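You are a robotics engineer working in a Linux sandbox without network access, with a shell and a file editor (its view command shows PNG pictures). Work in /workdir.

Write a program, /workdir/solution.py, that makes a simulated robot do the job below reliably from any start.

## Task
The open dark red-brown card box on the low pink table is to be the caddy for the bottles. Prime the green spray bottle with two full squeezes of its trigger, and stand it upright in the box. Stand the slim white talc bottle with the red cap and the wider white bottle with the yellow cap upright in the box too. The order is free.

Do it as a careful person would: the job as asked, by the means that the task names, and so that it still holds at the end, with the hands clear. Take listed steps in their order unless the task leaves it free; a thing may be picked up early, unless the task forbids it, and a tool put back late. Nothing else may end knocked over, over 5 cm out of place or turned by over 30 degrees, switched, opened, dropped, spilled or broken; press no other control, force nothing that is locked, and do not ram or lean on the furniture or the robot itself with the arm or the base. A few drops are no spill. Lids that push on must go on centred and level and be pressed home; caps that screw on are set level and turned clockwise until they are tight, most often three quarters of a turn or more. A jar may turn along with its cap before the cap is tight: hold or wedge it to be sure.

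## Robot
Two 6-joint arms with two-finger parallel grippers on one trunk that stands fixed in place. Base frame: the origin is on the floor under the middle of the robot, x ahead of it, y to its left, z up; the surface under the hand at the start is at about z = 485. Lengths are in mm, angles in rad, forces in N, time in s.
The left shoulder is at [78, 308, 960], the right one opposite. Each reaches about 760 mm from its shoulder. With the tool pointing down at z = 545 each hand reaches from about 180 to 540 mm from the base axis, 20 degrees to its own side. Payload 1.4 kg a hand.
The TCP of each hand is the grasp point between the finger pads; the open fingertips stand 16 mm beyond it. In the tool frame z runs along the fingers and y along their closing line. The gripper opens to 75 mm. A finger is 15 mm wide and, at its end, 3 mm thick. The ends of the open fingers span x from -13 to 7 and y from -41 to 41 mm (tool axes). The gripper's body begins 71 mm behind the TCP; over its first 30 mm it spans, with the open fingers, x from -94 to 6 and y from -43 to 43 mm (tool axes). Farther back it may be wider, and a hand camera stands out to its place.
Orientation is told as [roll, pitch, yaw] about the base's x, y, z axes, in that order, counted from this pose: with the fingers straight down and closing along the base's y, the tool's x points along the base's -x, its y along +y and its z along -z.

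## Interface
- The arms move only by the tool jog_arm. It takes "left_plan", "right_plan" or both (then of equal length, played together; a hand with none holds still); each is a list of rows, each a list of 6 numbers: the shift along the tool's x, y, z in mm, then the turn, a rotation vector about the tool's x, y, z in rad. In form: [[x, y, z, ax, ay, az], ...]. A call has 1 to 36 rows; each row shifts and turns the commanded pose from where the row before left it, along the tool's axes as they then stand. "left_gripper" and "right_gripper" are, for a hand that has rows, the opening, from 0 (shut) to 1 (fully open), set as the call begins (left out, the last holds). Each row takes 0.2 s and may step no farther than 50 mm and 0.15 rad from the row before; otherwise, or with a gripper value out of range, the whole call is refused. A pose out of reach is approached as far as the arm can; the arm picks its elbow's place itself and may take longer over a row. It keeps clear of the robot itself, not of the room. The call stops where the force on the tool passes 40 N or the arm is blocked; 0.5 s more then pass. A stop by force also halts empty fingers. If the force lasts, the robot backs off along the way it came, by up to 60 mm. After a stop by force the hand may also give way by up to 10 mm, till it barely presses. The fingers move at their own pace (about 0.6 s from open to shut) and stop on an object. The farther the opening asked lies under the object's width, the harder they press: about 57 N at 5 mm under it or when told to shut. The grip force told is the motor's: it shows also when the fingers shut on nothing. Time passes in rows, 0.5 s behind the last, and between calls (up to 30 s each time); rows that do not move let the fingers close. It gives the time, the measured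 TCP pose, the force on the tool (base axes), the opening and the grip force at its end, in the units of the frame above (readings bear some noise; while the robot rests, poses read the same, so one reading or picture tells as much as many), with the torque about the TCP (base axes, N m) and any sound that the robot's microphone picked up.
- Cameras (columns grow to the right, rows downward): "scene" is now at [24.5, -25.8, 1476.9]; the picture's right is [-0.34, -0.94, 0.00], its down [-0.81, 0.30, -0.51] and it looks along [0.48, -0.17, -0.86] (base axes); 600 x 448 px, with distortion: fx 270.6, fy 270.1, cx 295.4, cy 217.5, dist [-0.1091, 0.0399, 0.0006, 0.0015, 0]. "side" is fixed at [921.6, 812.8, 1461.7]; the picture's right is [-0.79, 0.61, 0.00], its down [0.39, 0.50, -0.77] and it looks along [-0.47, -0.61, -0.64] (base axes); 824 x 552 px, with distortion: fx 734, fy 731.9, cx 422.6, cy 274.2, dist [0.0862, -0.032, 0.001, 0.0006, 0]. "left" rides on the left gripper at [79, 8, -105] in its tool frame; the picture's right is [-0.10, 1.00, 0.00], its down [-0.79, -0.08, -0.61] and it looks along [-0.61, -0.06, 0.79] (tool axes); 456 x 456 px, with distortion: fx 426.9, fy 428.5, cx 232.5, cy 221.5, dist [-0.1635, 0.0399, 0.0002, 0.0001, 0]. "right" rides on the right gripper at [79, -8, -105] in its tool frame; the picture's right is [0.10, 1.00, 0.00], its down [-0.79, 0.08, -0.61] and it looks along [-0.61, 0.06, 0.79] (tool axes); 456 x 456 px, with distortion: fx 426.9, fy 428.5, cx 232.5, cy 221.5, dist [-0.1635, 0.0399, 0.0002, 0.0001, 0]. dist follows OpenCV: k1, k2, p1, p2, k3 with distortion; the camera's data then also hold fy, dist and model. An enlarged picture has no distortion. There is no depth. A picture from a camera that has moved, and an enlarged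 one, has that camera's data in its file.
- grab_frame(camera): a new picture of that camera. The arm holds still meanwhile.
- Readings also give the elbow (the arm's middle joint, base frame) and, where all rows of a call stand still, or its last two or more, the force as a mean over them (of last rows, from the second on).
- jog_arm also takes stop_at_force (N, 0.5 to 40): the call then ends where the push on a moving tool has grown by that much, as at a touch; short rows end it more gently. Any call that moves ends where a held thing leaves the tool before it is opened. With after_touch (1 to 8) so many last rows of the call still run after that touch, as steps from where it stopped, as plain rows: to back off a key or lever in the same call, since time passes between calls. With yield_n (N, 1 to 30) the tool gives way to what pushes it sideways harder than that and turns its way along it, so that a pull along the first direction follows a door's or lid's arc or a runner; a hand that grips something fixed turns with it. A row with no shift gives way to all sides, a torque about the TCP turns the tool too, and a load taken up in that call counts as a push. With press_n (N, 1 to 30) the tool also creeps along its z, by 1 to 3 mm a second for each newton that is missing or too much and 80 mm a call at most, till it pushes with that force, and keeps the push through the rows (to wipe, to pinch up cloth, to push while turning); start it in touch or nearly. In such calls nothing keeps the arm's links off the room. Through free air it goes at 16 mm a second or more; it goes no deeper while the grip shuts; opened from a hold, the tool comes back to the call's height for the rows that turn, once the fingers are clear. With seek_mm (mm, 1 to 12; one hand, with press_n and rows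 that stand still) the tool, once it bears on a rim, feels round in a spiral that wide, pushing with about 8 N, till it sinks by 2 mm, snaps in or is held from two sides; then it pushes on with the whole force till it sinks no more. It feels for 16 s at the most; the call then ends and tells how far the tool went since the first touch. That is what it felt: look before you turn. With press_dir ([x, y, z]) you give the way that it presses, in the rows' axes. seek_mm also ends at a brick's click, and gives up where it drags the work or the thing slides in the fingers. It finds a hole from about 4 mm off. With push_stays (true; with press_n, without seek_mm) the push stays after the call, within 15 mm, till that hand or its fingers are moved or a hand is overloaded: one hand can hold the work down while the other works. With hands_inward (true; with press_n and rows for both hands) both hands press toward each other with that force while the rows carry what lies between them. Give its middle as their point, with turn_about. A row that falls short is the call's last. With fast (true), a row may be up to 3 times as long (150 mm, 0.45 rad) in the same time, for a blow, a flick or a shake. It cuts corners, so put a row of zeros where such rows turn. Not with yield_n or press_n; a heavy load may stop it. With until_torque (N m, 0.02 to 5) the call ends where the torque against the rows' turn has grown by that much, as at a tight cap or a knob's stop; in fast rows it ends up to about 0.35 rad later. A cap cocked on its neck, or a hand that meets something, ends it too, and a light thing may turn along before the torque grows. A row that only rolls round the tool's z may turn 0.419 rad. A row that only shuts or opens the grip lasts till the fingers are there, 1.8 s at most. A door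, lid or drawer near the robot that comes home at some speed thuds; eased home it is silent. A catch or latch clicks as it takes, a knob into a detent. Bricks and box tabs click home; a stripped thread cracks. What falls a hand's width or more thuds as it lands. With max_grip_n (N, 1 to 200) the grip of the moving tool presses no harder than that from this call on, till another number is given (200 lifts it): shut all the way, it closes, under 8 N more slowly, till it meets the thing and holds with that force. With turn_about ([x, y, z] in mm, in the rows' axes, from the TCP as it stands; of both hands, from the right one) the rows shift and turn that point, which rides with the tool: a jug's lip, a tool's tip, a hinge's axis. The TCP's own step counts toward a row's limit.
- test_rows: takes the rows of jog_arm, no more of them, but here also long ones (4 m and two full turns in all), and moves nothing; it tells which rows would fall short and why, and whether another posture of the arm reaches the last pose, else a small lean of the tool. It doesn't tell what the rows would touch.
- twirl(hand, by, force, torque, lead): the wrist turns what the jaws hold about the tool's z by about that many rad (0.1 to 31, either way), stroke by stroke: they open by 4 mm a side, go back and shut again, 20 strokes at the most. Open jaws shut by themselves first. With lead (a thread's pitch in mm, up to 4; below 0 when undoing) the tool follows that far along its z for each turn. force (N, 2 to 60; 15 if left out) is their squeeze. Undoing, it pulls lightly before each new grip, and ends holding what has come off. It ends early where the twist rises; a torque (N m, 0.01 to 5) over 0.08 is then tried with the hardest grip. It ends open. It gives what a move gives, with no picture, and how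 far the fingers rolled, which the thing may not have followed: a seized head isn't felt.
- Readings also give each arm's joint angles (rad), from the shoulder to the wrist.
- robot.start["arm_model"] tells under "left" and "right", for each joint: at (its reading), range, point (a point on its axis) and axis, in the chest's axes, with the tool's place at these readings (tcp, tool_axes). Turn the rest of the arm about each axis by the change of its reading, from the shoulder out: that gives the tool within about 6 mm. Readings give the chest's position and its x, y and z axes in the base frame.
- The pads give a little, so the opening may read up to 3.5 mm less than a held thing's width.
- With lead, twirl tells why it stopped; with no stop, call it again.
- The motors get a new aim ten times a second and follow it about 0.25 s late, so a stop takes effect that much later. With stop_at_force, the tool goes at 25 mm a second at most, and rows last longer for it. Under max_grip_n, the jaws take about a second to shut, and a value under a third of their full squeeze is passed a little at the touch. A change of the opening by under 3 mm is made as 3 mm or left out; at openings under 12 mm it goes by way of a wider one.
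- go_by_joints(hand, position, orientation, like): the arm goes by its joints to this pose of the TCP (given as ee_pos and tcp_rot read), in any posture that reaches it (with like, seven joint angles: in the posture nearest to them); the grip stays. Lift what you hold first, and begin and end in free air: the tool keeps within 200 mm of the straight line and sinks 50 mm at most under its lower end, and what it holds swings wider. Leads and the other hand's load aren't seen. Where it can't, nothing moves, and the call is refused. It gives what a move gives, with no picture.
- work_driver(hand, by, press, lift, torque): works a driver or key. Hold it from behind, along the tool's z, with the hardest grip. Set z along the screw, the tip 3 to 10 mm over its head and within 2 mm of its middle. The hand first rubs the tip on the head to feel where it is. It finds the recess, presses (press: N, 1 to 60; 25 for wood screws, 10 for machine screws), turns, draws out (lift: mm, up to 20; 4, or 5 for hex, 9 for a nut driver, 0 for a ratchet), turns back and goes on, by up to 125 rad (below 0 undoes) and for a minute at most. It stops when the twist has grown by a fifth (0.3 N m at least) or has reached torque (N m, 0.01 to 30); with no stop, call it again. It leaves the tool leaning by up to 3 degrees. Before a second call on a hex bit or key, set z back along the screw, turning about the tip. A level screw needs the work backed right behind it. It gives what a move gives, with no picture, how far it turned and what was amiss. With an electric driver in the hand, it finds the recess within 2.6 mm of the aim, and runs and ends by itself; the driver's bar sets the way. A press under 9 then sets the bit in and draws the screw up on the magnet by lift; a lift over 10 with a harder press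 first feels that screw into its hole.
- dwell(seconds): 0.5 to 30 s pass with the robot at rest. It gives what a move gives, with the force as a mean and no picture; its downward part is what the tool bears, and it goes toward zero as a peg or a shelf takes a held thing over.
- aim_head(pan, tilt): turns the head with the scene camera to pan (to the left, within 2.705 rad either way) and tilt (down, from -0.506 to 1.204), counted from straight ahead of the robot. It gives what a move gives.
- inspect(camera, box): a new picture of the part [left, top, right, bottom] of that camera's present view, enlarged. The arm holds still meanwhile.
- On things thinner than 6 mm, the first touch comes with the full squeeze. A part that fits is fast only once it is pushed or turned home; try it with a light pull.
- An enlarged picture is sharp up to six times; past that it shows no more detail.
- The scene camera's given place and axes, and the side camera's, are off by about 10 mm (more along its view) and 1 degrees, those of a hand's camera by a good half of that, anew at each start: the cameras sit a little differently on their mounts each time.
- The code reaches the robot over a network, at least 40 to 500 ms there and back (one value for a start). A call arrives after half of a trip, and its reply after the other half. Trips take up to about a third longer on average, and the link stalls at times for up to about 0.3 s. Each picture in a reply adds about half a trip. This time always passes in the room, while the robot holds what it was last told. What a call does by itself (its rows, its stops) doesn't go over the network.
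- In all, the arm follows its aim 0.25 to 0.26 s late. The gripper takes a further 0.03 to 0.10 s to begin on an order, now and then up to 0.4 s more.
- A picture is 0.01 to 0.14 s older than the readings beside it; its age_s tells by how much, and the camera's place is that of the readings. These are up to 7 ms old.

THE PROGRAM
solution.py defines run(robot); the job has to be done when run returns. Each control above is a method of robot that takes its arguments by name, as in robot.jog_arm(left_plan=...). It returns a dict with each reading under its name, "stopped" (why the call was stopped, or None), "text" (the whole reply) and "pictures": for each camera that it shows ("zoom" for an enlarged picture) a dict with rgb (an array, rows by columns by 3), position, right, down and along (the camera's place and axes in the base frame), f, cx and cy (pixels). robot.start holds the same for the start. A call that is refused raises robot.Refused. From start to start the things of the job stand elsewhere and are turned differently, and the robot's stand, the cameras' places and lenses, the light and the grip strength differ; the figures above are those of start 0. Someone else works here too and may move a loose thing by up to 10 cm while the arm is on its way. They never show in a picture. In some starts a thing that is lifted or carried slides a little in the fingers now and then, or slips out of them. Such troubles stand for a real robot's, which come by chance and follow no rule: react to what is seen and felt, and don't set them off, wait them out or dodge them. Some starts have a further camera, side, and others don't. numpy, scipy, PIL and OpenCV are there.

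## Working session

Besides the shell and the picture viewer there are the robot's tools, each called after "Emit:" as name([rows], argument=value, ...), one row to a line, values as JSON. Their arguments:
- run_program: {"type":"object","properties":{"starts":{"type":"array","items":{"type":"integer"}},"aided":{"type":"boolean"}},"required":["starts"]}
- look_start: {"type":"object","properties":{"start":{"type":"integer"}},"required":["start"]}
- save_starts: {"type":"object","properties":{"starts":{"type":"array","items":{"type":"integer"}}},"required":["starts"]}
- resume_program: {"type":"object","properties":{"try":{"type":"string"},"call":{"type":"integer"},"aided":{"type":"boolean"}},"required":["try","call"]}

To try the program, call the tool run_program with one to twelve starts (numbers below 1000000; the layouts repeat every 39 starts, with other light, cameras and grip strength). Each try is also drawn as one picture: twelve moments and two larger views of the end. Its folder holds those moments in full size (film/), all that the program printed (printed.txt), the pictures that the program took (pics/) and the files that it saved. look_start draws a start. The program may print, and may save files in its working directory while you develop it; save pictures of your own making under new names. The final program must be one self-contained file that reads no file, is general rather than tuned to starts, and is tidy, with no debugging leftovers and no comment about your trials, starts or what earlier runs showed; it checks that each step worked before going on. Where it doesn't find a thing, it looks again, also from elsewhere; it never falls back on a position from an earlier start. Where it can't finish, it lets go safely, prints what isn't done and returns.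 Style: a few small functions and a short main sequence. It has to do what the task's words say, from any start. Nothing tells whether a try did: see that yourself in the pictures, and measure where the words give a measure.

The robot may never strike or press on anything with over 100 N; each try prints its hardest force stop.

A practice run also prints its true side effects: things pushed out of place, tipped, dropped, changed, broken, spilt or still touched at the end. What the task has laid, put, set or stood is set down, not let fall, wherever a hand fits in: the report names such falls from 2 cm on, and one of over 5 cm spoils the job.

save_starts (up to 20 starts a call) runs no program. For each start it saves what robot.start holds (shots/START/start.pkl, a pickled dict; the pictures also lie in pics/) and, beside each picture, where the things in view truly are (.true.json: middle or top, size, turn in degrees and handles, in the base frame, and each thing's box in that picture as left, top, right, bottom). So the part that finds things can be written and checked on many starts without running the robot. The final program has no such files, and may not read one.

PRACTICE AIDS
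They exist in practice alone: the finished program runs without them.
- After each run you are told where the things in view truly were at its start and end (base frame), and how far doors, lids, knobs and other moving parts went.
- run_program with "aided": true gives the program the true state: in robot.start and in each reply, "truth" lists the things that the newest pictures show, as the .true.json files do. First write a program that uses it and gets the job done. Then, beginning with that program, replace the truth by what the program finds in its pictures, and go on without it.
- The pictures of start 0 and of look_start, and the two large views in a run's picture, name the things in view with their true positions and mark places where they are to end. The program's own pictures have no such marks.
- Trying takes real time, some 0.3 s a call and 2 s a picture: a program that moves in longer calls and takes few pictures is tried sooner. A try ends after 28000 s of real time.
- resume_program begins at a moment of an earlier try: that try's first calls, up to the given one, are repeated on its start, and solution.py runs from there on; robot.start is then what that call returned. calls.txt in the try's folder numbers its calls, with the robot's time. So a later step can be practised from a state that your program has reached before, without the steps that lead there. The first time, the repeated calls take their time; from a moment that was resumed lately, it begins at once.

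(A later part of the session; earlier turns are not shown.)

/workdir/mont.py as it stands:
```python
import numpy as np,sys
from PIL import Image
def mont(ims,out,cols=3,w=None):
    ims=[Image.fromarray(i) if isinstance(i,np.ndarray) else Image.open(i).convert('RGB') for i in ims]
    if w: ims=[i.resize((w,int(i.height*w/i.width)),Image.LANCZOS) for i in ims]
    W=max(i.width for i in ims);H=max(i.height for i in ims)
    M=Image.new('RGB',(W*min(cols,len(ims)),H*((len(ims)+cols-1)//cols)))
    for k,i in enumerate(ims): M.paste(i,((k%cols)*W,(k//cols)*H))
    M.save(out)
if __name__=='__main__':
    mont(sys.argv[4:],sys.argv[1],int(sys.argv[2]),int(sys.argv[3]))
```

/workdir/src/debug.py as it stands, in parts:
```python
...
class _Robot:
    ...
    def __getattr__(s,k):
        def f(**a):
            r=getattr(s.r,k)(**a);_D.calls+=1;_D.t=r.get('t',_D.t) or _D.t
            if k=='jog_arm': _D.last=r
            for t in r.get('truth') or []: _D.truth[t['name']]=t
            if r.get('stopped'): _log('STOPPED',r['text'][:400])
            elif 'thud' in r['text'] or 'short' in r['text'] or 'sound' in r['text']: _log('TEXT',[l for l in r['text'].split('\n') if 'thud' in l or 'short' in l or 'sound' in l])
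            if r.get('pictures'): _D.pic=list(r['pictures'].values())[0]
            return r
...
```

Emit:
run_program(starts=[12,6,4,22,1,7], aided=true)

```text
start 12: the program ran to its end; ended at 1020 s after 475 calls; force stops 0; side effects: none; picture: runs/011_start12/film.png
truly, at the start (base frame, mm): water spray bottle trigger middle [590.0, 195.0, 665.0], turned to -0.0 degrees (shut 0.0, open 20.0); water spray bottle middle [589.0, 164.0, 597.0], turned -92.0 degrees; gift case top [626.0, -143.0, 489.0], turned 147.0 degrees; talc bottle middle [511.0, -48.0, 538.0], turned 33.0 degrees; micellar water bottle middle [495.0, 71.0, 551.0], turned -170.0 degrees; flask cap middle [281.0, -210.0, 703.0], turned 45.0 degrees; white silk posy middle [469.0, -258.0, 597.0], turned 45.0 degrees; vacuum flask middle [281.0, -210.0, 596.0], turned 45.0 degrees; talc bottle cap middle [511.0, -48.0, 585.0], turned 33.0 degrees; lid middle [495.0, 71.0, 612.0], turned -170.0 degrees; small vase middle [473.0, -261.0, 533.0], turned 45.0 degrees; bubble tissue box middle [315.0, -431.0, 533.0], turned 42.0 degrees; keepsake box middle [626.0, -143.0, 510.0], turned 147.0 degrees
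truly, at the end (base frame, mm): water spray bottle trigger middle [590.0, 195.0, 665.0], turned to -0.0 degrees (shut 0.0, open 20.0); water spray bottle middle [589.0, 164.0, 597.0], turned -92.0 degrees; gift case top [626.0, -143.0, 489.0], turned 147.0 degrees; talc bottle middle [511.0, -48.0, 538.0], turned 33.0 degrees; micellar water bottle middle [495.0, 71.0, 551.0], turned -170.0 degrees; flask cap middle [281.0, -210.0, 703.0], turned 45.0 degrees; white silk posy middle [469.0, -258.0, 597.0], turned 45.0 degrees; bubble tissue box middle [315.0, -431.0, 533.0], turned 42.0 degrees; vacuum flask middle [281.0, -210.0, 596.0], turned 45.0 degrees; small vase middle [473.0, -261.0, 533.0], turned 45.0 degrees
truly, parts that move: water spray bottle trigger turns from 0 (shut) to 20 (open) degrees: -0 at the start, -0 to -0 on the way, -0 at the end
the wide bottle isn't where it was
the wide bottle isn't where it was
the wide bottle isn't where it was
the wide bottle isn't where it was
the wide bottle isn't where it was
the wide bottle isn't where it was
the wide bottle isn't where it was
the wide bottle isn't where it was
the wide bottle isn't where it was
the wide bottle isn't where it was
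the wide bottle isn't where it was
the wide bottle isn't where it was
the wide bottle isn't where it was
the wide bottle isn't where it was
the wide bottle isn't where it was
the wide bottle isn't where it was
the wide bottle isn't where it was
the wide bottle isn't where it was
the wide bottle isn't where it was
the wide bottle isn't where it was
not done: ['wide', 'talc', 'spray']

start 6: the program ran to its end; ended at 779 s after 411 calls; force stops 0; side effects: micellar tipped; micellar was dropped, not set down; picture: runs/011_start6/film.png
truly, at the start (base frame, mm): water spray bottle trigger middle [437.0, -64.0, 665.0], turned to -0.0 degrees (shut 0.0, open 20.0); water spray bottle middle [456.0, -40.0, 597.0], turned 51.0 degrees; gift case top [609.0, -217.0, 489.0], turned -131.0 degrees; talc bottle middle [266.0, -171.0, 538.0], turned -113.0 degrees; micellar water bottle middle [337.0, -84.0, 551.0], turned 163.0 degrees; white silk posy middle [303.0, -369.0, 597.0], turned 45.0 degrees; lid middle [337.0, -84.0, 612.0], turned 163.0 degrees; small vase middle [307.0, -372.0, 533.0], turned 45.0 degrees; talc bottle cap middle [266.0, -171.0, 585.0], turned -113.0 degrees; keepsake box middle [609.0, -217.0, 510.0], turned -131.0 degrees; bubble tissue box middle [148.0, -542.0, 533.0], turned 42.0 degrees
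truly, at the end (base frame, mm): water spray bottle trigger middle [424.0, -64.0, 665.0], turned to -0.0 degrees (shut 0.0, open 20.0); water spray bottle middle [448.0, -44.0, 597.0], turned 40.0 degrees; gift case top [610.0, -217.0, 489.0], turned -131.0 degrees; talc bottle middle [545.0, -215.0, 542.0], turned -152.0 degrees; micellar water bottle middle [512.0, -123.0, 508.0], turned 107.0 degrees; white silk posy middle [303.0, -369.0, 597.0], turned 45.0 degrees; small vase middle [307.0, -372.0, 533.0], turned 45.0 degrees; bubble tissue box middle [148.0, -542.0, 533.0], turned 42.0 degrees
truly, parts that move: water spray bottle trigger turns from 0 (shut) to 20 (open) degrees: -0 at the start, -0 to 20 on the way, -0 at the end
the wide bottle isn't where it was
the right arm was stopped: stopped in row 16 (right hand): the held thing left the tool; the commanded pose is now the measured one
the wide bottle isn't where it was
the wide bottle isn't where it was
the wide bottle isn't where it was
the wide bottle isn't where it was
the wide bottle isn't where it was
the wide bottle isn't where it was
the wide bottle isn't where it was
the wide bottle isn't where it was
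the wide bottle isn't where it was
the wide bottle isn't where it was
the wide bottle isn't where it was
the wide bottle isn't where it was
the wide bottle isn't where it was
the wide bottle isn't where it was
the wide bottle isn't where it was
the wide bottle isn't where it was
not done: ['wide', 'spray']

start 4: the program ran to its end; ended at 1285 s after 636 calls; force stops 0; side effects: none; picture: runs/011_start4/film.png
truly, at the start (base frame, mm): water spray bottle trigger middle [317.0, 413.0, 665.0], turned to -0.0 degrees (shut 0.0, open 20.0); water spray bottle middle [286.0, 418.0, 597.0], turned 172.0 degrees; gift case top [480.0, 334.0, 489.0], turned 71.0 degrees; talc bottle middle [225.0, -13.0, 538.0], turned -46.0 degrees; micellar water bottle middle [264.0, 189.0, 551.0], turned -144.0 degrees; flask cap middle [258.0, -86.0, 703.0], turned 90.0 degrees; talc bottle cap middle [225.0, -13.0, 585.0], turned -46.0 degrees; white silk posy middle [425.0, 13.0, 597.0], turned 90.0 degrees; vacuum flask middle [258.0, -86.0, 596.0], turned 90.0 degrees; lid middle [264.0, 189.0, 612.0], turned -144.0 degrees; small vase middle [430.0, 14.0, 533.0], turned 90.0 degrees; bubble tissue box middle [438.0, -218.0, 533.0], turned 87.0 degrees; keepsake box middle [480.0, 334.0, 510.0], turned 71.0 degrees
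truly, at the end (base frame, mm): water spray bottle trigger middle [317.0, 413.0, 665.0], turned to -0.0 degrees (shut 0.0, open 20.0); water spray bottle middle [286.0, 418.0, 597.0], turned 172.0 degrees; gift case top [480.0, 334.0, 489.0], turned 71.0 degrees; talc bottle middle [225.0, -13.0, 538.0], turned -46.0 degrees; micellar water bottle middle [428.0, 316.0, 555.0], turned -74.0 degrees; keepsake box lid middle [418.0, -681.0, 814.0], turned 90.0 degrees; black compact lid middle [180.0, -660.0, 821.0], turned to -0.0 degrees (shut 0.0, open 120.0); powder compact middle [180.0, -660.0, 810.0], turned -170.0 degrees; lid middle [428.0, 316.0, 616.0], turned -74.0 degrees; glitter pot lid middle [391.0, -596.0, 575.0], turned 90.0 degrees; lip balm pot lid middle [268.0, -608.0, 579.0], turned 90.0 degrees; flask cap middle [258.0, -86.0, 703.0], turned 90.0 degrees; cotton pad packet middle [330.0, -616.0, 570.0], turned 104.0 degrees; face mask sachet middle [338.0, -617.0, 562.0], turned 90.0 degrees; lipstick middle [207.0, -604.0, 568.0], turned -138.0 degrees; loose powder jar lid middle [486.0, -630.0, 594.0], turned 90.0 degrees
truly, parts that move: water spray bottle trigger turns from 0 (shut) to 20 (open) degrees: -0 at the start, -0 to -0 on the way, -0 at the end; beige compact lid turns from 0 (shut) to 120 (open) degrees: -0 at the start, -0 to -0 on the way, -0 at the end; black compact lid turns from 0 (shut) to 120 (open) degrees: -0 at the start, -0 to -0 on the way, -0 at the end
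the box isn't where it was
the box isn't where it was
the talc bottle isn't where it was
the talc bottle isn't where it was
the talc bottle isn't where it was
the talc bottle isn't where it was
the talc bottle isn't where it was
the talc bottle isn't where it was
the talc bottle isn't where it was
the talc bottle isn't where it was
the talc bottle isn't where it was
the talc bottle isn't where it was
the talc bottle isn't where it was
the talc bottle isn't where it was
the talc bottle isn't where it was
the talc bottle isn't where it was
the talc bottle isn't where it was
the talc bottle isn't where it was
the talc bottle isn't where it was
not done: ['talc', 'spray']

start 22: the program ran to its end; ended at 736 s after 441 calls; force stops 0; side effects: spray tipped; spray on the floor; spray was dropped, not set down; water spray bottle was let fall 71 cm into its place; picture: runs/011_start22/film.png
truly, at the start (base frame, mm): water spray bottle trigger middle [582.0, 115.0, 665.0], turned to -0.0 degrees (shut 0.0, open 20.0); water spray bottle middle [608.0, 129.0, 597.0], turned 28.0 degrees; gift case top [661.0, -67.0, 489.0], turned -82.0 degrees; talc bottle middle [440.0, 7.0, 538.0], turned 73.0 degrees; micellar water bottle middle [506.0, 70.0, 551.0], turned 35.0 degrees; flask cap middle [296.0, -140.0, 703.0], turned 45.0 degrees; white silk posy middle [484.0, -188.0, 597.0], turned 45.0 degrees; lid middle [506.0, 70.0, 612.0], turned 35.0 degrees; vacuum flask middle [296.0, -140.0, 596.0], turned 45.0 degrees; talc bottle cap middle [440.0, 7.0, 585.0], turned 73.0 degrees; small vase middle [488.0, -191.0, 533.0], turned 45.0 degrees; bubble tissue box middle [329.0, -361.0, 533.0], turned 42.0 degrees; keepsake box middle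 [661.0, -67.0, 510.0], turned -82.0 degrees
truly, at the end (base frame, mm): water spray bottle trigger middle [311.0, 129.0, 32.0], turned to -0.0 degrees (shut 0.0, open 20.0); water spray bottle middle [243.0, 113.0, 59.0], turned 128.0 degrees; gift case top [660.0, -68.0, 489.0], turned -82.0 degrees; talc bottle middle [608.0, -37.0, 542.0], turned 65.0 degrees; micellar water bottle middle [644.0, -91.0, 555.0], turned -5.0 degrees; flask cap middle [296.0, -140.0, 703.0], turned 45.0 degrees; white silk posy middle [484.0, -188.0, 597.0], turned 45.0 degrees; bubble tissue box middle [329.0, -361.0, 533.0], turned 42.0 degrees; vacuum flask middle [296.0, -140.0, 596.0], turned 45.0 degrees
truly, parts that move: water spray bottle trigger turns from 0 (shut) to 20 (open) degrees: -0 at the start, -0 to 12.7 on the way, -0 at the end
the left arm was stopped: stopped in row 3 (left hand): the held thing left the tool; the commanded pose is now the measured one
the left arm was stopped: stopped in row 4 (left hand): the held thing left the tool; the commanded pose is now the measured one
not done: ['spray']

start 1: the program ran to its end; ended at 1009 s after 664 calls; force stops 0; side effects: spray tipped; spray trigger was pressed out of turn; picture: runs/011_start1/film.png
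truly, at the start (base frame, mm): water spray bottle trigger middle [407.0, 110.0, 665.0], turned to -0.0 degrees (shut 0.0, open 20.0); water spray bottle middle [378.0, 101.0, 597.0], turned -161.0 degrees; gift case top [620.0, 24.0, 489.0], turned 179.0 degrees; talc bottle middle [284.0, -153.0, 538.0], turned 104.0 degrees; micellar water bottle middle [369.0, -155.0, 551.0], turned -122.0 degrees; flask cap middle [358.0, -330.0, 703.0], turned 90.0 degrees; lid middle [369.0, -155.0, 612.0], turned -122.0 degrees; talc bottle cap middle [284.0, -153.0, 585.0], turned 104.0 degrees; white silk posy middle [525.0, -231.0, 597.0], turned 90.0 degrees; vacuum flask middle [358.0, -330.0, 596.0], turned 90.0 degrees; small vase middle [530.0, -230.0, 533.0], turned 90.0 degrees; keepsake box middle [620.0, 24.0, 510.0], turned 179.0 degrees
truly, at the end (base frame, mm): water spray bottle trigger middle [660.0, -92.0, 503.0], turned to -0.0 degrees (shut 0.0, open 20.0); water spray bottle middle [585.0, -91.0, 508.0], turned -115.0 degrees; gift case top [640.0, 37.0, 489.0], turned -172.0 degrees; talc bottle middle [597.0, -24.0, 542.0], turned 53.0 degrees; micellar water bottle middle [601.0, 73.0, 555.0], turned 2.0 degrees; flask cap middle [358.0, -330.0, 703.0], turned 90.0 degrees; vacuum flask middle [358.0, -330.0, 596.0], turned 90.0 degrees; soft handbag middle [531.0, 700.0, 823.0]; white silk posy middle [525.0, -231.0, 597.0], turned 90.0 degrees
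truly, parts that move: water spray bottle trigger turns from 0 (shut) to 20 (open) degrees: -0 at the start, -0 to 20 on the way, -0 at the end
the left arm was stopped: stopped in row 7 (left hand): the held thing left the tool; the commanded pose is now the measured one
the spray bottle didn't come down where it should
the left arm was stopped: stopped in row 8 (left hand): the held thing left the tool; the commanded pose is now the measured one
the hand doesn't get to the spray bottle
the trigger wasn't pressed home: the fingers stopped 31 mm apart
the spray bottle isn't where it was
the spray bottle isn't where it was
the spray bottle isn't where it was
the spray bottle isn't where it was
the spray bottle isn't where it was
the spray bottle isn't where it was
the spray bottle isn't where it was
the spray bottle isn't where it was
the spray bottle isn't where it was
the spray bottle isn't where it was
the spray bottle isn't where it was
the spray bottle isn't where it was
not done: ['spray']

start 7: the program ran to its end; ended at 736 s after 498 calls; force stops 0; side effects: none; picture: runs/011_start7/film.png
truly, at the start (base frame, mm): water spray bottle trigger middle [661.0, 111.0, 665.0], turned to -0.0 degrees (shut 0.0, open 20.0); water spray bottle middle [644.0, 137.0, 597.0], turned 123.0 degrees; gift case top [566.0, -157.0, 489.0], turned -151.0 degrees; talc bottle middle [467.0, -30.0, 538.0], turned 159.0 degrees; micellar water bottle middle [388.0, -49.0, 551.0], turned -42.0 degrees; flask cap middle [223.0, -223.0, 703.0], turned 45.0 degrees; white silk posy middle [411.0, -271.0, 597.0], turned 45.0 degrees; lid middle [388.0, -49.0, 612.0], turned -42.0 degrees; talc bottle cap middle [467.0, -30.0, 585.0], turned 159.0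 degrees; vacuum flask middle [223.0, -223.0, 596.0], turned 45.0 degrees; small vase middle [416.0, -274.0, 533.0], turned 45.0 degrees; keepsake box middle [566.0, -157.0, 510.0], turned -151.0 degrees; bubble tissue box middle [257.0, -444.0, 533.0], turned 42.0 degrees
truly, at the end (base frame, mm): water spray bottle trigger middle [661.0, 111.0, 665.0], turned to -0.0 degrees (shut 0.0, open 20.0); water spray bottle middle [644.0, 137.0, 597.0], turned 123.0 degrees; gift case top [566.0, -157.0, 489.0], turned -151.0 degrees; talc bottle middle [467.0, -30.0, 538.0], turned 159.0 degrees; micellar water bottle middle [389.0, -51.0, 551.0], turned -21.0 degrees; flask cap middle [223.0, -223.0, 703.0], turned 45.0 degrees; white silk posy middle [411.0, -271.0, 597.0], turned 45.0 degrees; bubble tissue box middle [257.0, -444.0, 533.0], turned 42.0 degrees; vacuum flask middle [223.0, -223.0, 596.0], turned 45.0 degrees; small vase middle [416.0, -274.0, 533.0], turned 45.0 degrees
truly, parts that move: water spray bottle trigger turns from 0 (shut) to 20 (open) degrees: -0 at the start, -0 to -0 on the way, -0 at the end
the hand doesn't get to the wide bottle
the wide bottle isn't where it was
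the wide bottle isn't where it was
the wide bottle isn't where it was
the wide bottle isn't where it was
the hand doesn't get to the wide bottle
the wide bottle isn't where it was
the wide bottle isn't where it was
the wide bottle isn't where it was
the wide bottle isn't where it was
the wide bottle isn't where it was
the wide bottle isn't where it was
the wide bottle isn't where it was
the hand doesn't get to the wide bottle
the wide bottle isn't where it was
the wide bottle isn't where it was
the wide bottle isn't where it was
the wide bottle isn't where it was
the wide bottle isn't where it was
the wide bottle isn't where it was
not done: ['wide', 'talc', 'spray']
```

```bash
cd /workdir; for s in 12 7 4; do echo == $s; head -24 runs/011_start$s/log.txt | cut -c1-200; done
```

```text
== 12
  11    17 note 1 |box [ 613. -137.] err [-12.6   6.4] yaw 1 |flask [ 278. -221.] err [ -3.2 -11.1] |posy [ 459. -259.] err [-10.2  -1.2] |spray [573. 165.] err [-16.2   9.5] yaw 1 |talc [498. -43.] e
  16    27  sight 2 l box  q 0.85 m 3.0 [ 16.4 -29.4  -0.6] [-1.1 -1.6 -0.7] E [ 0.3 -0.5 -0.   2.4  0.3 -0.4] [-6.5 15.2  3.1] err [-11.7   4.9] yaw 1
  23    43  sight 3 r box  q 0.88 m 1.8 [19.8 10.9  4.6] [ 2.7 -1.7 -2.5] E [ 0.3  0.3  0.4  1.8 -1.6 -1.4] [-4.5  4.4 -0.2] err [-11.3   5.1] yaw -0
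  27    51  sight 4 r flask  q 0.36 m 10.4 [-11.2  17.9  -0.3] [ 4.2 -1.4  1.4] E [ 0.5  0.3  0.5  2.9 -2.6  0.4] [ 0.6  8.6 -0.9] err [-14.6   2.2]
  27    51 STEP stow wide r t40 h-22 z76
  30    62  sight 5 r wide  q 1.00 m 0.2 [2.6 0.2 0.5] [ 0.1 -0.4  0.1] E [ 0.6  0.3  0.6  3.1 -2.5  0.7] [ 0.3  8.4 -0.9] err [-15.5   7.4]
  35    70  sight 6 r wide  q 0.98 m 0.4 [1.7 1.3 1.1] [ 0.9  0.1 -0.4] E [ 0.6  0.3  0.6  3.2 -2.6  0.1] [-0.4  8.6 -1.1] err [-14.8   7.7]
  40    76  sight 7 r wide UNSEEN q 0.59 m 46.9 [-37.7 -19.5   5.3] [-1.  -0.1  1. ] E [ 0.6  0.3  0.6  3.2 -2.6  0.1] [-0.4  8.6 -1.1] err [-14.8   7.7]
  40    76 TROUBLE the wide bottle isn't where it was
  50    97 note 8 |box [ 615. -138.] err [-11.3   5.1] yaw -0 |posy [ 459. -259.] err [-10.2  -1.2] |spray [573. 165.] err [-16.2   9.5] yaw 1 |talc [498. -43.] err [-13.3   4.6] |wide [480.  79.] err
  50    97 STEP stow wide r t40 h-22 z76
  53   110  sight 9 r wide  q 1.00 m 0.3 [-1.4 -2.  -1.5] [-0.1 -0.2  0.1] E [ 0.5  0.3  0.5  3.3 -2.5  0.2] [ 0.1  9.2 -0.7] err [-15.4   6.8]
  58   117  sight 10 r wide  q 1.00 m 0.2 [1.  1.8 1. ] [ 0.5  0.  -0.1] E [ 0.5  0.3  0.5  3.4 -2.6 -0. ] [-0.1  9.2 -0.9] err [-15.    7.6]
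  63   124  sight 11 r wide UNSEEN q 0.35 m 62.2 [-41.1 -21.9   5.9] [-1.2 -0.1  0.6] E [ 0.5  0.3  0.5  3.4 -2.6 -0. ] [-0.1  9.2 -0.9] err [-15.    7.6]
  63   124 TROUBLE the wide bottle isn't where it was
  74   146 note 12 |box [ 615. -138.] err [-11.3   5.1] yaw -0 |posy [ 459. -259.] err [-10.2  -1.2] |spray [573. 165.] err [-16.2   9.5] yaw 1 |talc [498. -43.] err [-13.3   4.6] |wide [480.  79.] er
  74   146 STEP stow wide r t40 h-22 z76
  76   158  sight 13 r wide  q 1.00 m 0.2 [-0.8 -2.2 -1.2] [-0.  -0.2  0.1] E [ 0.5  0.2  0.5  3.4 -2.5  0.1] [ 0.2  9.8 -0.5] err [-15.4   6.5]
  81   165  sight 14 r wide  q 1.00 m 0.2 [1.6 2.2 0.6] [ 0.4  0.1 -0.1] E [ 0.5  0.3  0.5  3.5 -2.6 -0.1] [-0.2  9.5 -0.5] err [-14.6   7.6]
  85   171  sight 15 r wide UNSEEN q 0.55 m 46.6 [-35.1 -18.1   5.4] [-1.2  0.2  0.4] E [ 0.5  0.3  0.5  3.5 -2.6 -0.1] [-0.2  9.5 -0.5] err [-14.6   7.6]
  85   171 TROUBLE the wide bottle isn't where it was
  96   193 note 16 |box [ 615. -138.] err [-11.3   5.1] yaw -0 |posy [ 459. -259.] err [-10.2  -1.2] |spray [573. 165.] err [-16.2   9.5] yaw 1 |talc [498. -43.] err [-13.3   4.6] |wide [480.  79.] er
  96   193 STEP stow wide r t40 h-22 z76
  99   206  sight 17 r wide  q 1.00 m 0.2 [-2.  -2.3 -0.2] [-0.  -0.2  0.1] E [ 0.5  0.3  0.6  3.4 -2.5 -0. ] [ 0.3 10.2 -0.3] err [-15.7   6.4]
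== 7
  13    19 note 1 |box [ 571. -159.] err [ 5.4 -2.2] yaw 0 |posy [ 412. -275.] err [ 1.  -4.4] |spray [652. 145.] err [11.8  0.5] yaw -3 |talc [473. -32.] err [ 6.2 -1.5] |wide [394. -50.] err [ 5.6 -
  17    28  sight 2 l box  q 0.79 m 1.0 [ 0.1 -4.   4. ] [-1.8 -0.2  2.8] E [-0.1  0.   0.1  1.1  0.6  1.6] [ 4.4 -3.5  0.3] err [ 4.8 -1.9] yaw 1
  24    43  sight 3 r box  q 0.84 m 6.8 [  1.1 -13.7 -19. ] [-2.2  3.6  0.1] E [ 0.2 -1.1 -0.9 -1.9  0.8  0.7] [-24.6  -2.    4.3] err [ 8.4 -0.9] yaw 1
  28    48 note 4 MISSING ['flask']
  30    50 note 5 |flask [ 201. -209.] err [-21.8  13.6]  []
  33    53  sight 6 r flask UNSEEN q 0.00 m 42.0 [ -54.5 -113.3  -16.4] [0. 0. 0.] E [ 0.2 -1.1 -0.9 -1.9  0.8  0.7] [-24.6  -2.    4.3] err [-21.8  13.6]
  39    60 note 7 MISSING ['flask']
  41    65 note 8 |flask [ 204. -206.] err [-19.4  16.7]  []
  45    71  sight 9 r flask UNSEEN q 0.00 m 38.7 [ -54.2 -112.7  -14.9] [0. 0. 0.] E [ 0.2 -1.1 -0.9 -1.9  0.8  0.7] [-24.6  -2.    4.3] err [-19.4  16.7]
  49    77 note 10 MISSING ['flask']
  53    84 note 11 MISSING ['flask']
  59    92 note 12 MISSING ['flask']
  59    92 STEP stow wide r t30 h-27 z76
  65   104  sight 13 r wide  q 1.00 m 3.5 [-12.9   5.4   0.9] [0.3 0.7 0.2] E [ 0.  -1.1 -1.  -2.2  0.4  0.7] [-20.3  -3.2   4. ] err [0.5 1.3]
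  69   108  sight 14 r wide  q 1.00 m 1.9 [6.5 3.7 2.7] [ 0.3 -1.4  0. ] E [ 0.1 -1.  -0.8 -1.7  0.6  1. ] [-20.   -4.    3.7] err [3.4 2.6]
  75   113  sight 15 r wide  q 0.84 m 4.5 [ 6.9  2.7 -0.5] [-0.   2.4 -0.4] E [ 0.2 -1.  -0.8 -2.3  0.3  0.5] [-24.7  -6.3   2.9] err [7.8 4.3]
  79   118 TROUBLE the hand doesn't get to the wide bottle
  91   136 note 16 |box [ 574. -158.] err [ 8.4 -0.9] yaw 1 |posy [ 412. -275.] err [ 1.  -4.4] |spray [652. 145.] err [11.8  0.5] yaw -3 |talc [473. -32.] err [ 6.2 -1.5] |wide [396. -45.] err [4.8 3
  91   136 STEP stow wide r t30 h-28 z76
  94   143  sight 17 r wide  q 1.00 m 2.6 [-10.6  -5.1  -1.9] [-0.3  0.8 -0. ] E [ 0.1 -1.  -1.2 -2.7  0.1  0.4] [-24.  -6.   3.] err [0.4 1.3]
  99   148  sight 18 r wide  q 1.00 m 2.3 [5.6 3.5 3.2] [ 0.5 -1.8  0. ] E [ 0.1 -0.9 -1.  -2.2  0.5  0.5] [-22.8  -5.4   3.2] err [2.5 2.3]
 104   153  sight 19 r wide UNSEEN q 0.19 m 80.3 [-48.1 -17.3   9.3] [-0.5  1.   0.9] E [ 0.1 -0.9 -1.  -2.2  0.5  0.5] [-22.8  -5.4   3.2] err [2.5 2.3]
 104   153 TROUBLE the wide bottle isn't where it was
 114   168 note 20 |box [ 574. -158.] err [ 8.4 -0.9] yaw 1 |posy [ 412. -275.] err [ 1.  -4.4] |spray [652. 145.] err [11.8  0.5] yaw -3 |talc [473. -32.] err [ 6.2 -1.5] |wide [394. -46.] err [2.5 2
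== 4
  12    22 note 1 |box [482. 333.] err [ 1.9 -1. ] yaw -0 |flask [ 278. -100.] err [ 19.9 -14.2] |posy [420.  11.] err [-4.8 -2.2] |spray [277. 419.] err [-1.  0.] yaw -1 |wide [262. 186.] err [-1.8 -
  15    29  sight 2 l box  q 0.95 m 1.6 [ 4.8  3.6 -6.4] [-0.8 -1.2  0.4] E [-0.1 -0.5 -0.1  1.7  0.7  0.4] [ 1.6 -5.8  3.8] err [ 1.6 -0.3] yaw -0
  21    44  sight 3 r box  q 0.95 m 3.0 [-8.  22.5 11.7] [4.4 0.6 0.7] E [-0.1 -0.   0.2  3.1 -2.3 -1.3] [4.9 6.2 1.5] err [ 0.6 -0.5] yaw 1
  26    53  sight 4 r flask  q 0.31 m 9.0 [-31.8  10.3  -0.8] [4.2 2.2 1.7] E [ 0.6  0.   0.2  3.7 -4.6  1.5] [ 3.  11.3  1.6] err [-8.1 -8.5]
  28    56 note 5 MISSING ['talc']
  30    59 note 6 MISSING ['talc']
  33    64 note 7 |talc [220. -29.] err [ -5.3 -15.6]  []
  39    71  sight 8 r talc  q 0.96 m 0.5 [-2.2  3.1  3.6] [-0.5  0.2 -0.2] E [ 0.6  0.1  0.3  3.2 -4.6  1.2] [ 2.7 10.3  0.6] err [ -6.1 -11.9]
  39    71 STEP stow wide l t-0 h-41 z79
  45    86  sight 9 l wide  q 1.00 m 1.1 [-2.9  1.1 -3.1] [-0.8 -0.4 -0.2] E [-0.1 -0.4 -0.4  2.3  1.   0.1] [ 3.8 -8.5  4.8] err [-2.6 -2.6]
  49    91  sight 10 l wide  q 1.00 m 2.2 [ 2.4 -5.   3.9] [ 0.1 -0.2  0.3] E [-0.2 -0.5 -0.6  2.7  1.   0.4] [ 2.5 -5.8  1.4] err [-1.8 -5.4]
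  53    96  sight 11 l wide  q 0.98 m 1.6 [ 0.2 -2.2  3.3] [-0.2  0.1 -0. ] E [-0.2 -0.3 -0.9  3.   1.1  0.3] [ 1.5 -4.7 -0.5] err [-1.8 -6.9]
  56   101  at [-0.1 -0.1 -0. ]
  59   104  grip 43.6 50.7 trig -0.0
  63   112  sight 14 l box UNSEEN q 0.43 m 33.3 [ 2.8 22.3  7.1] [ 1.5 -1.1 16.9] E [-0.2 -0.3 -0.9  3.   1.1  0.3] [ 1.5 -4.7 -0.5] err [ 0.6 -0.5] yaw 1
  63   112 TROUBLE the box isn't where it was
  78   133  lower l t-0 h-41 z79 62/1 51/2 39/1 28/1 15/-2 11/1 8/1 3/4 -0/4 -0/8 -0/14 xy [-0.1  0.5] gap 43.6
  84   142  sight 16 l wide  q 1.00 m 0.2 [-1.8  2.3 -0.5] [0.4 0.  0.1] E [-0.2 -0.3 -1.   2.9  0.9  0.4] [ 1.4 -4.5 -0.2] err [-0.9 -5.5]
  90   153 note 17 |box [481. 334.] err [ 0.6 -0.5] yaw 1 |posy [420.  11.] err [-4.8 -2.2] |spray [277. 419.] err [-1.  0.] yaw -1 |wide [261. 184.] err [-0.9 -5.5] MISSING ['talc']
  93   161  sight 18 r talc  q 0.85 m 1.6 [3.3 5.8 5.2] [-0.3  0.4 -0. ] E [ 0.6  0.3  0.3  2.5 -4.7  1.3] [ 2.   9.6 -0.8] err [-2.1 -5.1]
  93   161 STEP stow wide l t-0 h-41 z79
  99   177  sight 19 l wide  q 0.98 m 1.7 [-3.   4.9 -2.8] [-0.5 -0.2  0. ] E [-0.2 -0.4 -1.4  3.4  1.   0.4] [ 1.6 -6.1  0.3] err [-2.6 -2.3]
 102   181  sight 20 l wide  q 1.00 m 0.7 [ 3.5 -4.5  0.6] [-0.1  0.   0. ] E [-0.2 -0.4 -1.3  3.5  1.1  0.4] [ 1.  -5.2 -0. ] err [-0.9 -4.8]
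 105   185  sight 21 l wide  q 0.93 m 0.5 [ 0.3 -2.1  1.7] [-0.1  0.2  0. ] E [-0.2 -0.2 -1.4  3.6  1.2  0.4] [ 0.5 -4.4 -0.9] err [-0.8 -6.2]
```

```bash
cd /workdir; cat > vv.py <<'E'
import sys,glob
from mont import mont
w=int(sys.argv[1]);fs=[]
for a in sys.argv[2:]:
    r,s,idx=a.split(':')
    for i in eval('[%s]'%idx.replace('-',',')) if '-' not in idx else range(int(idx.split('-')[0]),int(idx.split('-')[1])+1):
        fs+=glob.glob('runs/%03d_start%s/v%02d.jpg'%(int(r),s,i))
mont(fs,'pics/z.png',max(1,min(len(fs),1800//w)),w)
E
python vv.py 360 11:12:4,6,7,11 11:7:5,6,15,19 11:4:4,14; grep -m3 -B3 "TROUBLE the talc" runs/011_start4/log.txt | cut -c1-200;  grep -m1 -B3 "TROUBLE the wide" runs/011_start6/log.txt | cut -c1-200
```

```text
 203   345 STEP stow talc l t40 h-38 z83
 209   363  sight 42 l talc  q 0.75 m 2.0 [-10.3  -3.3  -0.1] [-0.2  0.9 -0.1] E [-0.4  0.3 -1.2  2.2  0.9  3. ] [ 2.5 -4.1  0.2] err [-4.  -5.5]
 212   368  sight 43 l talc UNSEEN q 0.41 m 118.0 [-59.1  50.5   9.7] [-0.   5.   0.2] E [-0.4  0.3 -1.2  2.2  0.9  3. ] [ 2.5 -4.1  0.2] err [-4.  -5.5]
 212   368 TROUBLE the talc bottle isn't where it was
--
 224   395 STEP stow talc l t50 h-47 z82
 230   412  sight 46 l talc  q 0.64 m 0.9 [-2.7  2.6 -2.9] [ 0.3  0.2 -0. ] E [-0.4  0.4 -1.4  2.1  0.8  3. ] [ 2.7 -3.6  1.6] err [-5.1 -5.9]
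 233   418  sight 47 l talc UNSEEN q 0.57 m 119.1 [-30.5  65.  -15.2] [2.1 2.2 0.5] E [-0.4  0.4 -1.4  2.1  0.8  3. ] [ 2.7 -3.6  1.6] err [-5.1 -5.9]
 233   418 TROUBLE the talc bottle isn't where it was
--
 245   446 STEP stow talc l t50 h-47 z82
 251   464  sight 50 l talc  q 0.79 m 0.4 [-2.5 -0.8 -1.8] [-0.   0.2 -0. ] E [-0.4  0.4 -1.6  2.2  0.9  3. ] [ 3.  -3.1  2.7] err [-3.8 -6.7]
 254   469  sight 51 l talc UNSEEN q 0.56 m 117.3 [-29.4  65.6 -13.9] [2.1 2.1 0.7] E [-0.4  0.4 -1.6  2.2  0.9  3. ] [ 3.  -3.1  2.7] err [-3.8 -6.7]
 254   469 TROUBLE the talc bottle isn't where it was
  77   138 TEXT ["right hand out of reach, approached as far as the arm can: row 2 (row 2: the arm would meet the robot's body; short by 3.0 mm and 0.0 rad)"]
  78   140 TEXT ["right hand out of reach, approached as far as the arm can: row 3 (row 3: the arm would meet the robot's body; short by 6.0 mm and 0.0 rad)"]
  79   140  sight 14 r wide UNSEEN q 0.00 m 589.1 [-70.1 -69.2 -78.5] [0. 0. 0.] E [-0.1 -0.3 -0.4  0.1 -0.   1.6] [11.5  2.7  3.2] err [14.8 15.7]
  79   140 TROUBLE the wide bottle isn't where it was
```

View /workdir/pics/z.png

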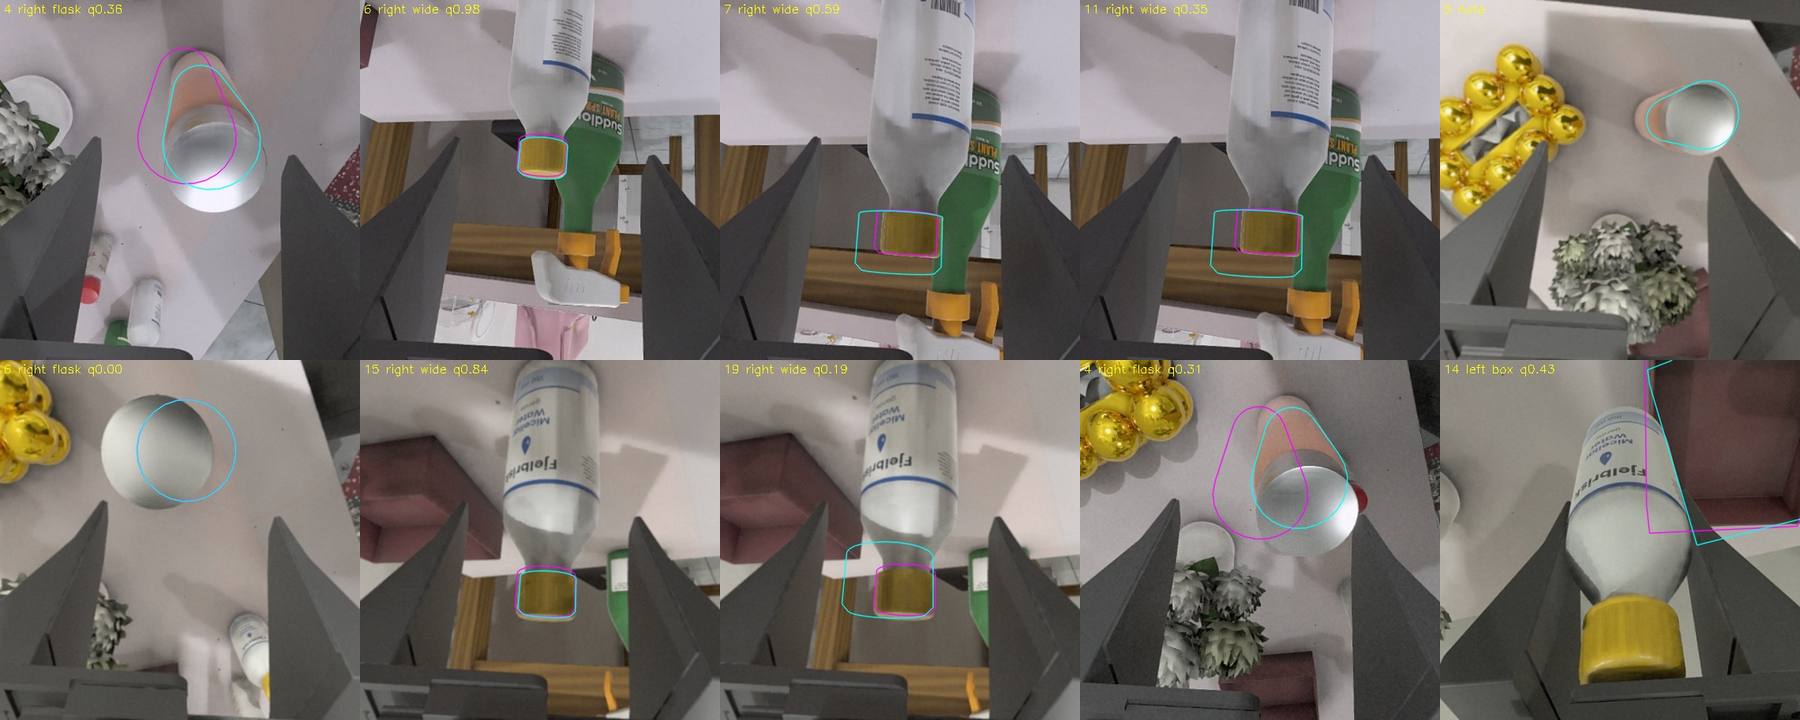

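```bash
cd /workdir; for s in 22 1 6; do echo == $s; grep -B5 -A3 "STOPPED" runs/011_start$s/log.txt | cut -c1-190 | grep -v "^--"; done
```

```text
== 22
 297   462 TEXT ["left hand out of reach, approached as far as the arm can: row 1 (row 1: the arm would meet the robot's body; short by 4.0 mm and 0.035 rad)"]
 299   466 TEXT ["left hand out of reach, approached as far as the arm can: row 3 (row 3: the arm would meet the robot's body; short by 3.0 mm and 0.017 rad)"]
 305   488  sight 37 l spray  q 0.37 m 0.8 [3.4 1.2 4.9] [-0.6  0.1  0.6] E [ 0.2  0.2 -0.3  1.1 -3.   3.5] [17.6  1.4 -2. ] err [ 6.7 -8.1] yaw -3
 310   494  sight 38 l spray  q 0.25 m 0.5 [-1.  -0.6  0.9] [-0.8  0.4 -0.6] E [ 0.2  0.2 -0.3  1.1 -2.7  3.4] [17.6  1.3 -2.3] err [ 6.1 -8.4] yaw -3
 314   500  at [ 2.  -0.5 -0.6]
 317   504 STOPPED t: 503.9
left_ee_pos: [399.9, -68.7, 647.7]
left_tcp_rot: [0.04, 0.911, 1.063]
left_wrist_force: [0.4, -0.7, -0.2]
 379   603 STEP prime spray l t-55 h107 z167
 382   612  sight 49 l spray  q 0.68 m 0.9 [0.1 1.4 1.1] [ 0.   0.9 -1.5] E [ 0.3  0.4 -0.2  0.6 -2.   4.2] [16.9 -2.4 -3.5] err [ 9.2 -7.1] yaw -2
 385   621  sight 50 l spray  q 0.39 m 0.6 [-1.7  0.4 -3.5] [ 0.1 -0.1 -0. ] E [ 0.3  0.2 -0.2  0.9 -2.3  4.3] [17.7 -2.4 -3. ] err [ 8.7 -7.2] yaw -2
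 391   628  sight 51 l spray  q 0.23 m 6.6 [-2.3 -5.2  3.3] [-1.5  0.7 -5.9] E [ 0.5  0.3 -0.3  0.8 -1.8  4. ] [16.4 -2.5 -3.6] err [ 7.7 -9.8] yaw -7
 393   632  at [-0.5 -0.8 -0. ]
 396   636 STOPPED t: 636.1
left_ee_pos: [392.3, -66.9, 650.2]
left_tcp_rot: [0.061, 0.93, 1.007]
left_wrist_force: [-1.8, 0.2, 0.3]
== 1
 145   212  sight 25 l spray  q 0.53 m 3.5 [-9.  -5.1  0.1] [-0.7  0.   3.9] E [-0.   0.2  0.2  1.1 -0.1 -0.6] [-0.1 28.9 -1. ] err [-6.9 26.5] yaw -0
 148   218  sight 26 l spray  q 0.49 m 4.5 [ 2.8  3.6 -2.1] [ 0.7 -2.5 -0.3] E [ 0.   0.3  0.1  1.5 -0.8 -0.6] [ 0.8 28.7  1.3] err [-6.9 28. ] yaw -0
 154   225  sight 27 l spray  q 0.44 m 0.4 [-2.  -1.1  1.7] [-0.  -0.   0.1] E [-0.   0.4 -0.   1.5 -0.7 -0.6] [ 1.3 29.3  0.1] err [-8.1 27.5] yaw -0
 158   229  at [0.  0.6 1.4]
 161   232  grip 23.7 51.0 trig -0.0
 162   234 STOPPED t: 234.2
left_ee_pos: [358.5, 97.4, 747.1]
left_tcp_rot: [0.007, -0.014, 0.314]
left_wrist_force: [0.9, 0.1, -0.2]
 230   326  sight 40 l spray  q 0.41 m 0.3 [ 2.3  1.3 -0.7] [-0.1  0.   1.1] E [-0.2  0.5 -0.   1.  -1.   1.2] [ 2.9 33.7 -3.4] err [-7.2 26.5] yaw 1
 233   332  sight 41 l spray  q 0.43 m 6.0 [ 1.7 -2.1 -2.8] [ 2.  -2.   1.2] E [-0.2  0.5 -0.1  1.  -1.6  1.2] [ 3.6 36.1 -1. ] err [-7.4 24.1] yaw 2
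 239   338  sight 42 l spray  q 0.35 m 3.9 [ 0.6  1.2 -0.3] [ 2.4 -0.5  2.6] E [-0.3  0.5 -0.1  0.8 -2.3  1.5] [ 4.1 38.  -1.1] err [-7.2 23.9] yaw 5
 241   341  at [ 0.2 -0.  -0.3]
 244   343  grip 24.0 51.0 trig -0.0
 245   346 STOPPED t: 345.9
left_ee_pos: [352.9, 93.4, 757.2]
left_tcp_rot: [0.019, -0.049, 0.529]
left_wrist_force: [-0.2, -0.3, 0.2]
== 6
  89   157  sight 16 r wide  q 1.00 m 0.3 [ 0.6 -1.  -1.2] [0.4 0.4 0.4] E [-0.  -0.3 -0.5  0.2 -0.3  2. ] [10.8  3.9  3.7] err [15.6 15.2]
  92   162  sight 17 r wide  q 0.96 m 1.5 [-0.  -0.3  3.7] [0.8 0.1 0.4] E [-0.  -0.1 -0.8  0.7 -0.7  2.4] [9.9 5.6 1.4] err [15.1 14.9]
  97   167  sight 18 r wide  q 0.97 m 1.2 [-0.9  1.6  2.1] [1.1 0.1 0.5] E [-0.  -0.  -0.9  0.9 -1.2  2.8] [9.8 6.5 0.5] err [14.2 15.8]
 100   171  at [-0.6  0.3  0.5]
 103   173  grip 43.6 51.2 trig -0.0
 107   183 STOPPED t: 183.0
left_ee_pos: [323.4, 420.1, 921.7]
left_tcp_rot: [0.012, -0.072, 0.045]
left_wrist_force: [-0.3, 0.5, -0.8]
```

```bash
cd /workdir; sed -i "s/_log('STOPPED',r\['text'\]\[:400\])/_log('STOPPED',r['stopped'][:90],[(s,r[s+'_ee_pos'],r[s+'_finger_gap']) for s in BASE],[l for l in r['text'].split('\\\\n') if 'sound' in l or 'thud' in l])/" src/debug.py; grep -n STOPPED src/debug.py; grep -v "sight\|^left\|^right\|^chest\|^head" runs/011_start1/log.txt | sed -n 14,60p | cut -c1-230; python vv.py 300 11:22:37-40 11:22:51,52 11:1:28-33 11:1:44-55 11:6:20-25
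```

```text
25:            if r.get('stopped'): _log('STOPPED',r['stopped'][:90],[(s,r[s+'_ee_pos'],r[s+'_finger_gap']) for s in BASE],[l for l in r['text'].split('\n') if 'sound' in l or 'thud' in l])
 161   232  grip 23.7 51.0 trig -0.0
 162   234 STOPPED t: 234.2
 162   234 TROUBLE the left arm was stopped: stopped in row 7 (left hand): the held thing left the tool; the commanded pose is now the measured one
 171   248 note 30 |box [616.  49.] err [-6.3 25.7] yaw -0 |posy [ 514. -205.] err [-11.2  25.9] |spray [357. 134.] err [-2.4 28.7] yaw -4 |talc [572.  -4.] err [-2.9 24.4] |wide [593.  92.] err [-1.1 24.5]  []
 171   248 STEP shift spray l t-15 h45 z211
 186   271  at [0.  1.6 1.8]
 189   274  grip 24.0 50.9 trig -0.0
 199   288  lower l t-15 h97 z211 59/-5 53/-3 xy [ 3.  -2.7] gap 24.0
 200   288 TROUBLE the spray bottle didn't come down where it should
 216   303  lower l t-15 h54 z211 73/-2 59/-2 46/-4 35/-3 23/-3 19/-3 15/-4 12/-4 7/-2 3/-1 -1/-2 -1/-1 -1/1 xy [ 0.7 -0.5] gap 24.0
 227   319 note 39 |box [616.  49.] err [-6.3 25.7] yaw -0 |posy [ 514. -205.] err [-11.2  25.9] |spray [353. 128.] err [-8.4 25.5] yaw 0 |talc [572.  -4.] err [-2.9 24.4] |wide [593.  92.] err [-1.1 24.5]  []
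 227   319 STEP shift spray l t-0 h55 z210
 241   341  at [ 0.2 -0.  -0.3]
 244   343  grip 24.0 51.0 trig -0.0
 245   346 STOPPED t: 345.9
 245   346 TROUBLE the left arm was stopped: stopped in row 8 (left hand): the held thing left the tool; the commanded pose is now the measured one
 254   360 note 45 |box [616.  49.] err [-6.3 25.7] yaw -0 |posy [ 514. -205.] err [-11.2  25.9] |spray [348. 139.] err [-2.4 27.9] yaw -3 |talc [572.  -4.] err [-2.9 24.4] |wide [593.  92.] err [-1.1 24.5]  []
 254   360 STEP prime spray r t-55 h-118 z167
 267   384  at [-1.3 -0.2  0.7]
 273   391  grip 52.2 29.8 trig 20.0
 288   411 TROUBLE the hand doesn't get to the spray bottle
 298   428 note 53 |box [616.  49.] err [-6.3 25.7] yaw -0 |posy [ 514. -205.] err [-11.2  25.9] |spray [345. 124.] err [-1.6 29.6] yaw -4 |talc [572.  -4.] err [-2.9 24.4] |wide [593.  92.] err [-1.1 24.5]  []
 298   428 STEP shift spray l t-15 h42 z211
 310   448  at [-0.5  0.6  0.9]
 313   450  grip 24.0 51.0 trig -0.0
 326   466  lower l t-15 h97 z211 66/-5 52/-2 38/-4 26/-4 19/-3 13/-3 5/-1 3/-4 4/-5 xy [ 1.9 -2.8] gap 23.7
 337   483 note 61 |box [616.  49.] err [-6.3 25.7] yaw -0 |posy [ 514. -205.] err [-11.2  25.9] |spray [458.  -1.] err [-3.6 21.6] yaw 0 |talc [572.  -4.] err [-2.9 24.4] |wide [593.  92.] err [-1.1 24.5]  []
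 337   483 STEP prime spray r t78 h-64 z156
 350   506  at [ 0.4 -0.8 -0.5]
 356   513  grip 31.4 30.1 trig -0.0
 359   517 TROUBLE the trigger wasn't pressed home: the fingers stopped 31 mm apart
 362   522 TEXT ["right hand out of reach, approached as far as the arm can: row 8 (row 8: the arm would meet the robot's body; short by 13.0 mm and 0.0 rad)"]
 363   523 TEXT ["right hand out of reach, approached as far as the arm can: row 1 (row 1: the arm would meet the robot's body; short by 3.0 mm and 0.0 rad)"]
 364   524 TEXT ["right hand out of reach, approached as far as the arm can: row 1 (row 1: the arm would meet the robot's body; short by 4.0 mm and 0.0 rad)"]
 365   525 TEXT ["right hand out of reach, approached as far as the arm can: row 1 (row 1: the arm would meet the robot's body; short by 3.0 mm and 0.0 rad)"]
 368   528 TEXT ["right hand out of reach, approached as far as the arm can: row 1 (row 1: the arm would meet the robot's body; short by 4.0 mm and 0.0 rad)"]
 369   530 TEXT ["right hand out of reach, approached as far as the arm can: row 4 (row 4: the arm would meet the robot's body; short by 4.0 mm and 0.0 rad)"]
 370   531 TEXT ["right hand out of reach, approached as far as the arm can: row 3 (row 3: the arm would meet the robot's body; short by 3.0 mm and 0.0 rad)"]
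 371   532 TEXT ["right hand out of reach, approached as far as the arm can: row 4 (row 4: the arm would meet the robot's body; short by 4.0 mm and 0.0 rad)"]
 372   534 TEXT ["right hand out of reach, approached as far as the arm can: row 3 (row 3: the arm would meet the robot's body; short by 3.0 mm and 0.0 rad)"]
 373   535 TEXT ["right hand out of reach, approached as far as the arm can: row 3 (row 3: the arm would meet the robot's body; short by 10.0 mm and 0.0 rad)"]
 374   537 TEXT ["right hand out of reach, approached as far as the arm can: row 6 (row 6: the arm would meet the robot's body; short by 4.0 mm and 0.017 rad)"]
 375   537 TEXT ["right hand out of reach, approached as far as the arm can: row 1 (row 1: the arm would meet the robot's body; short by 14.0 mm and 0.035 rad)"]
 376   539 TEXT ["right hand out of reach, approached as far as the arm can: row 5 (row 5: the arm would meet the robot's body; short by 4.0 mm and 0.0 rad)"]
 377   540 TEXT ["right hand out of reach, approached as far as the arm can: row 1 (row 1: the arm would meet the robot's body; short by 13.0 mm and 0.035 rad)"]
 378   541 TEXT ["right hand out of reach, approached as far as the arm can: row 5 (row 5: the arm would meet the robot's body; short by 3.0 mm and 0.0 rad)"]
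 379   542 TEXT ["right hand out of reach, approached as far as the arm can: row 1 (row 1: the arm would meet the robot's body; short by 13.0 mm and 0.035 rad)"]
```

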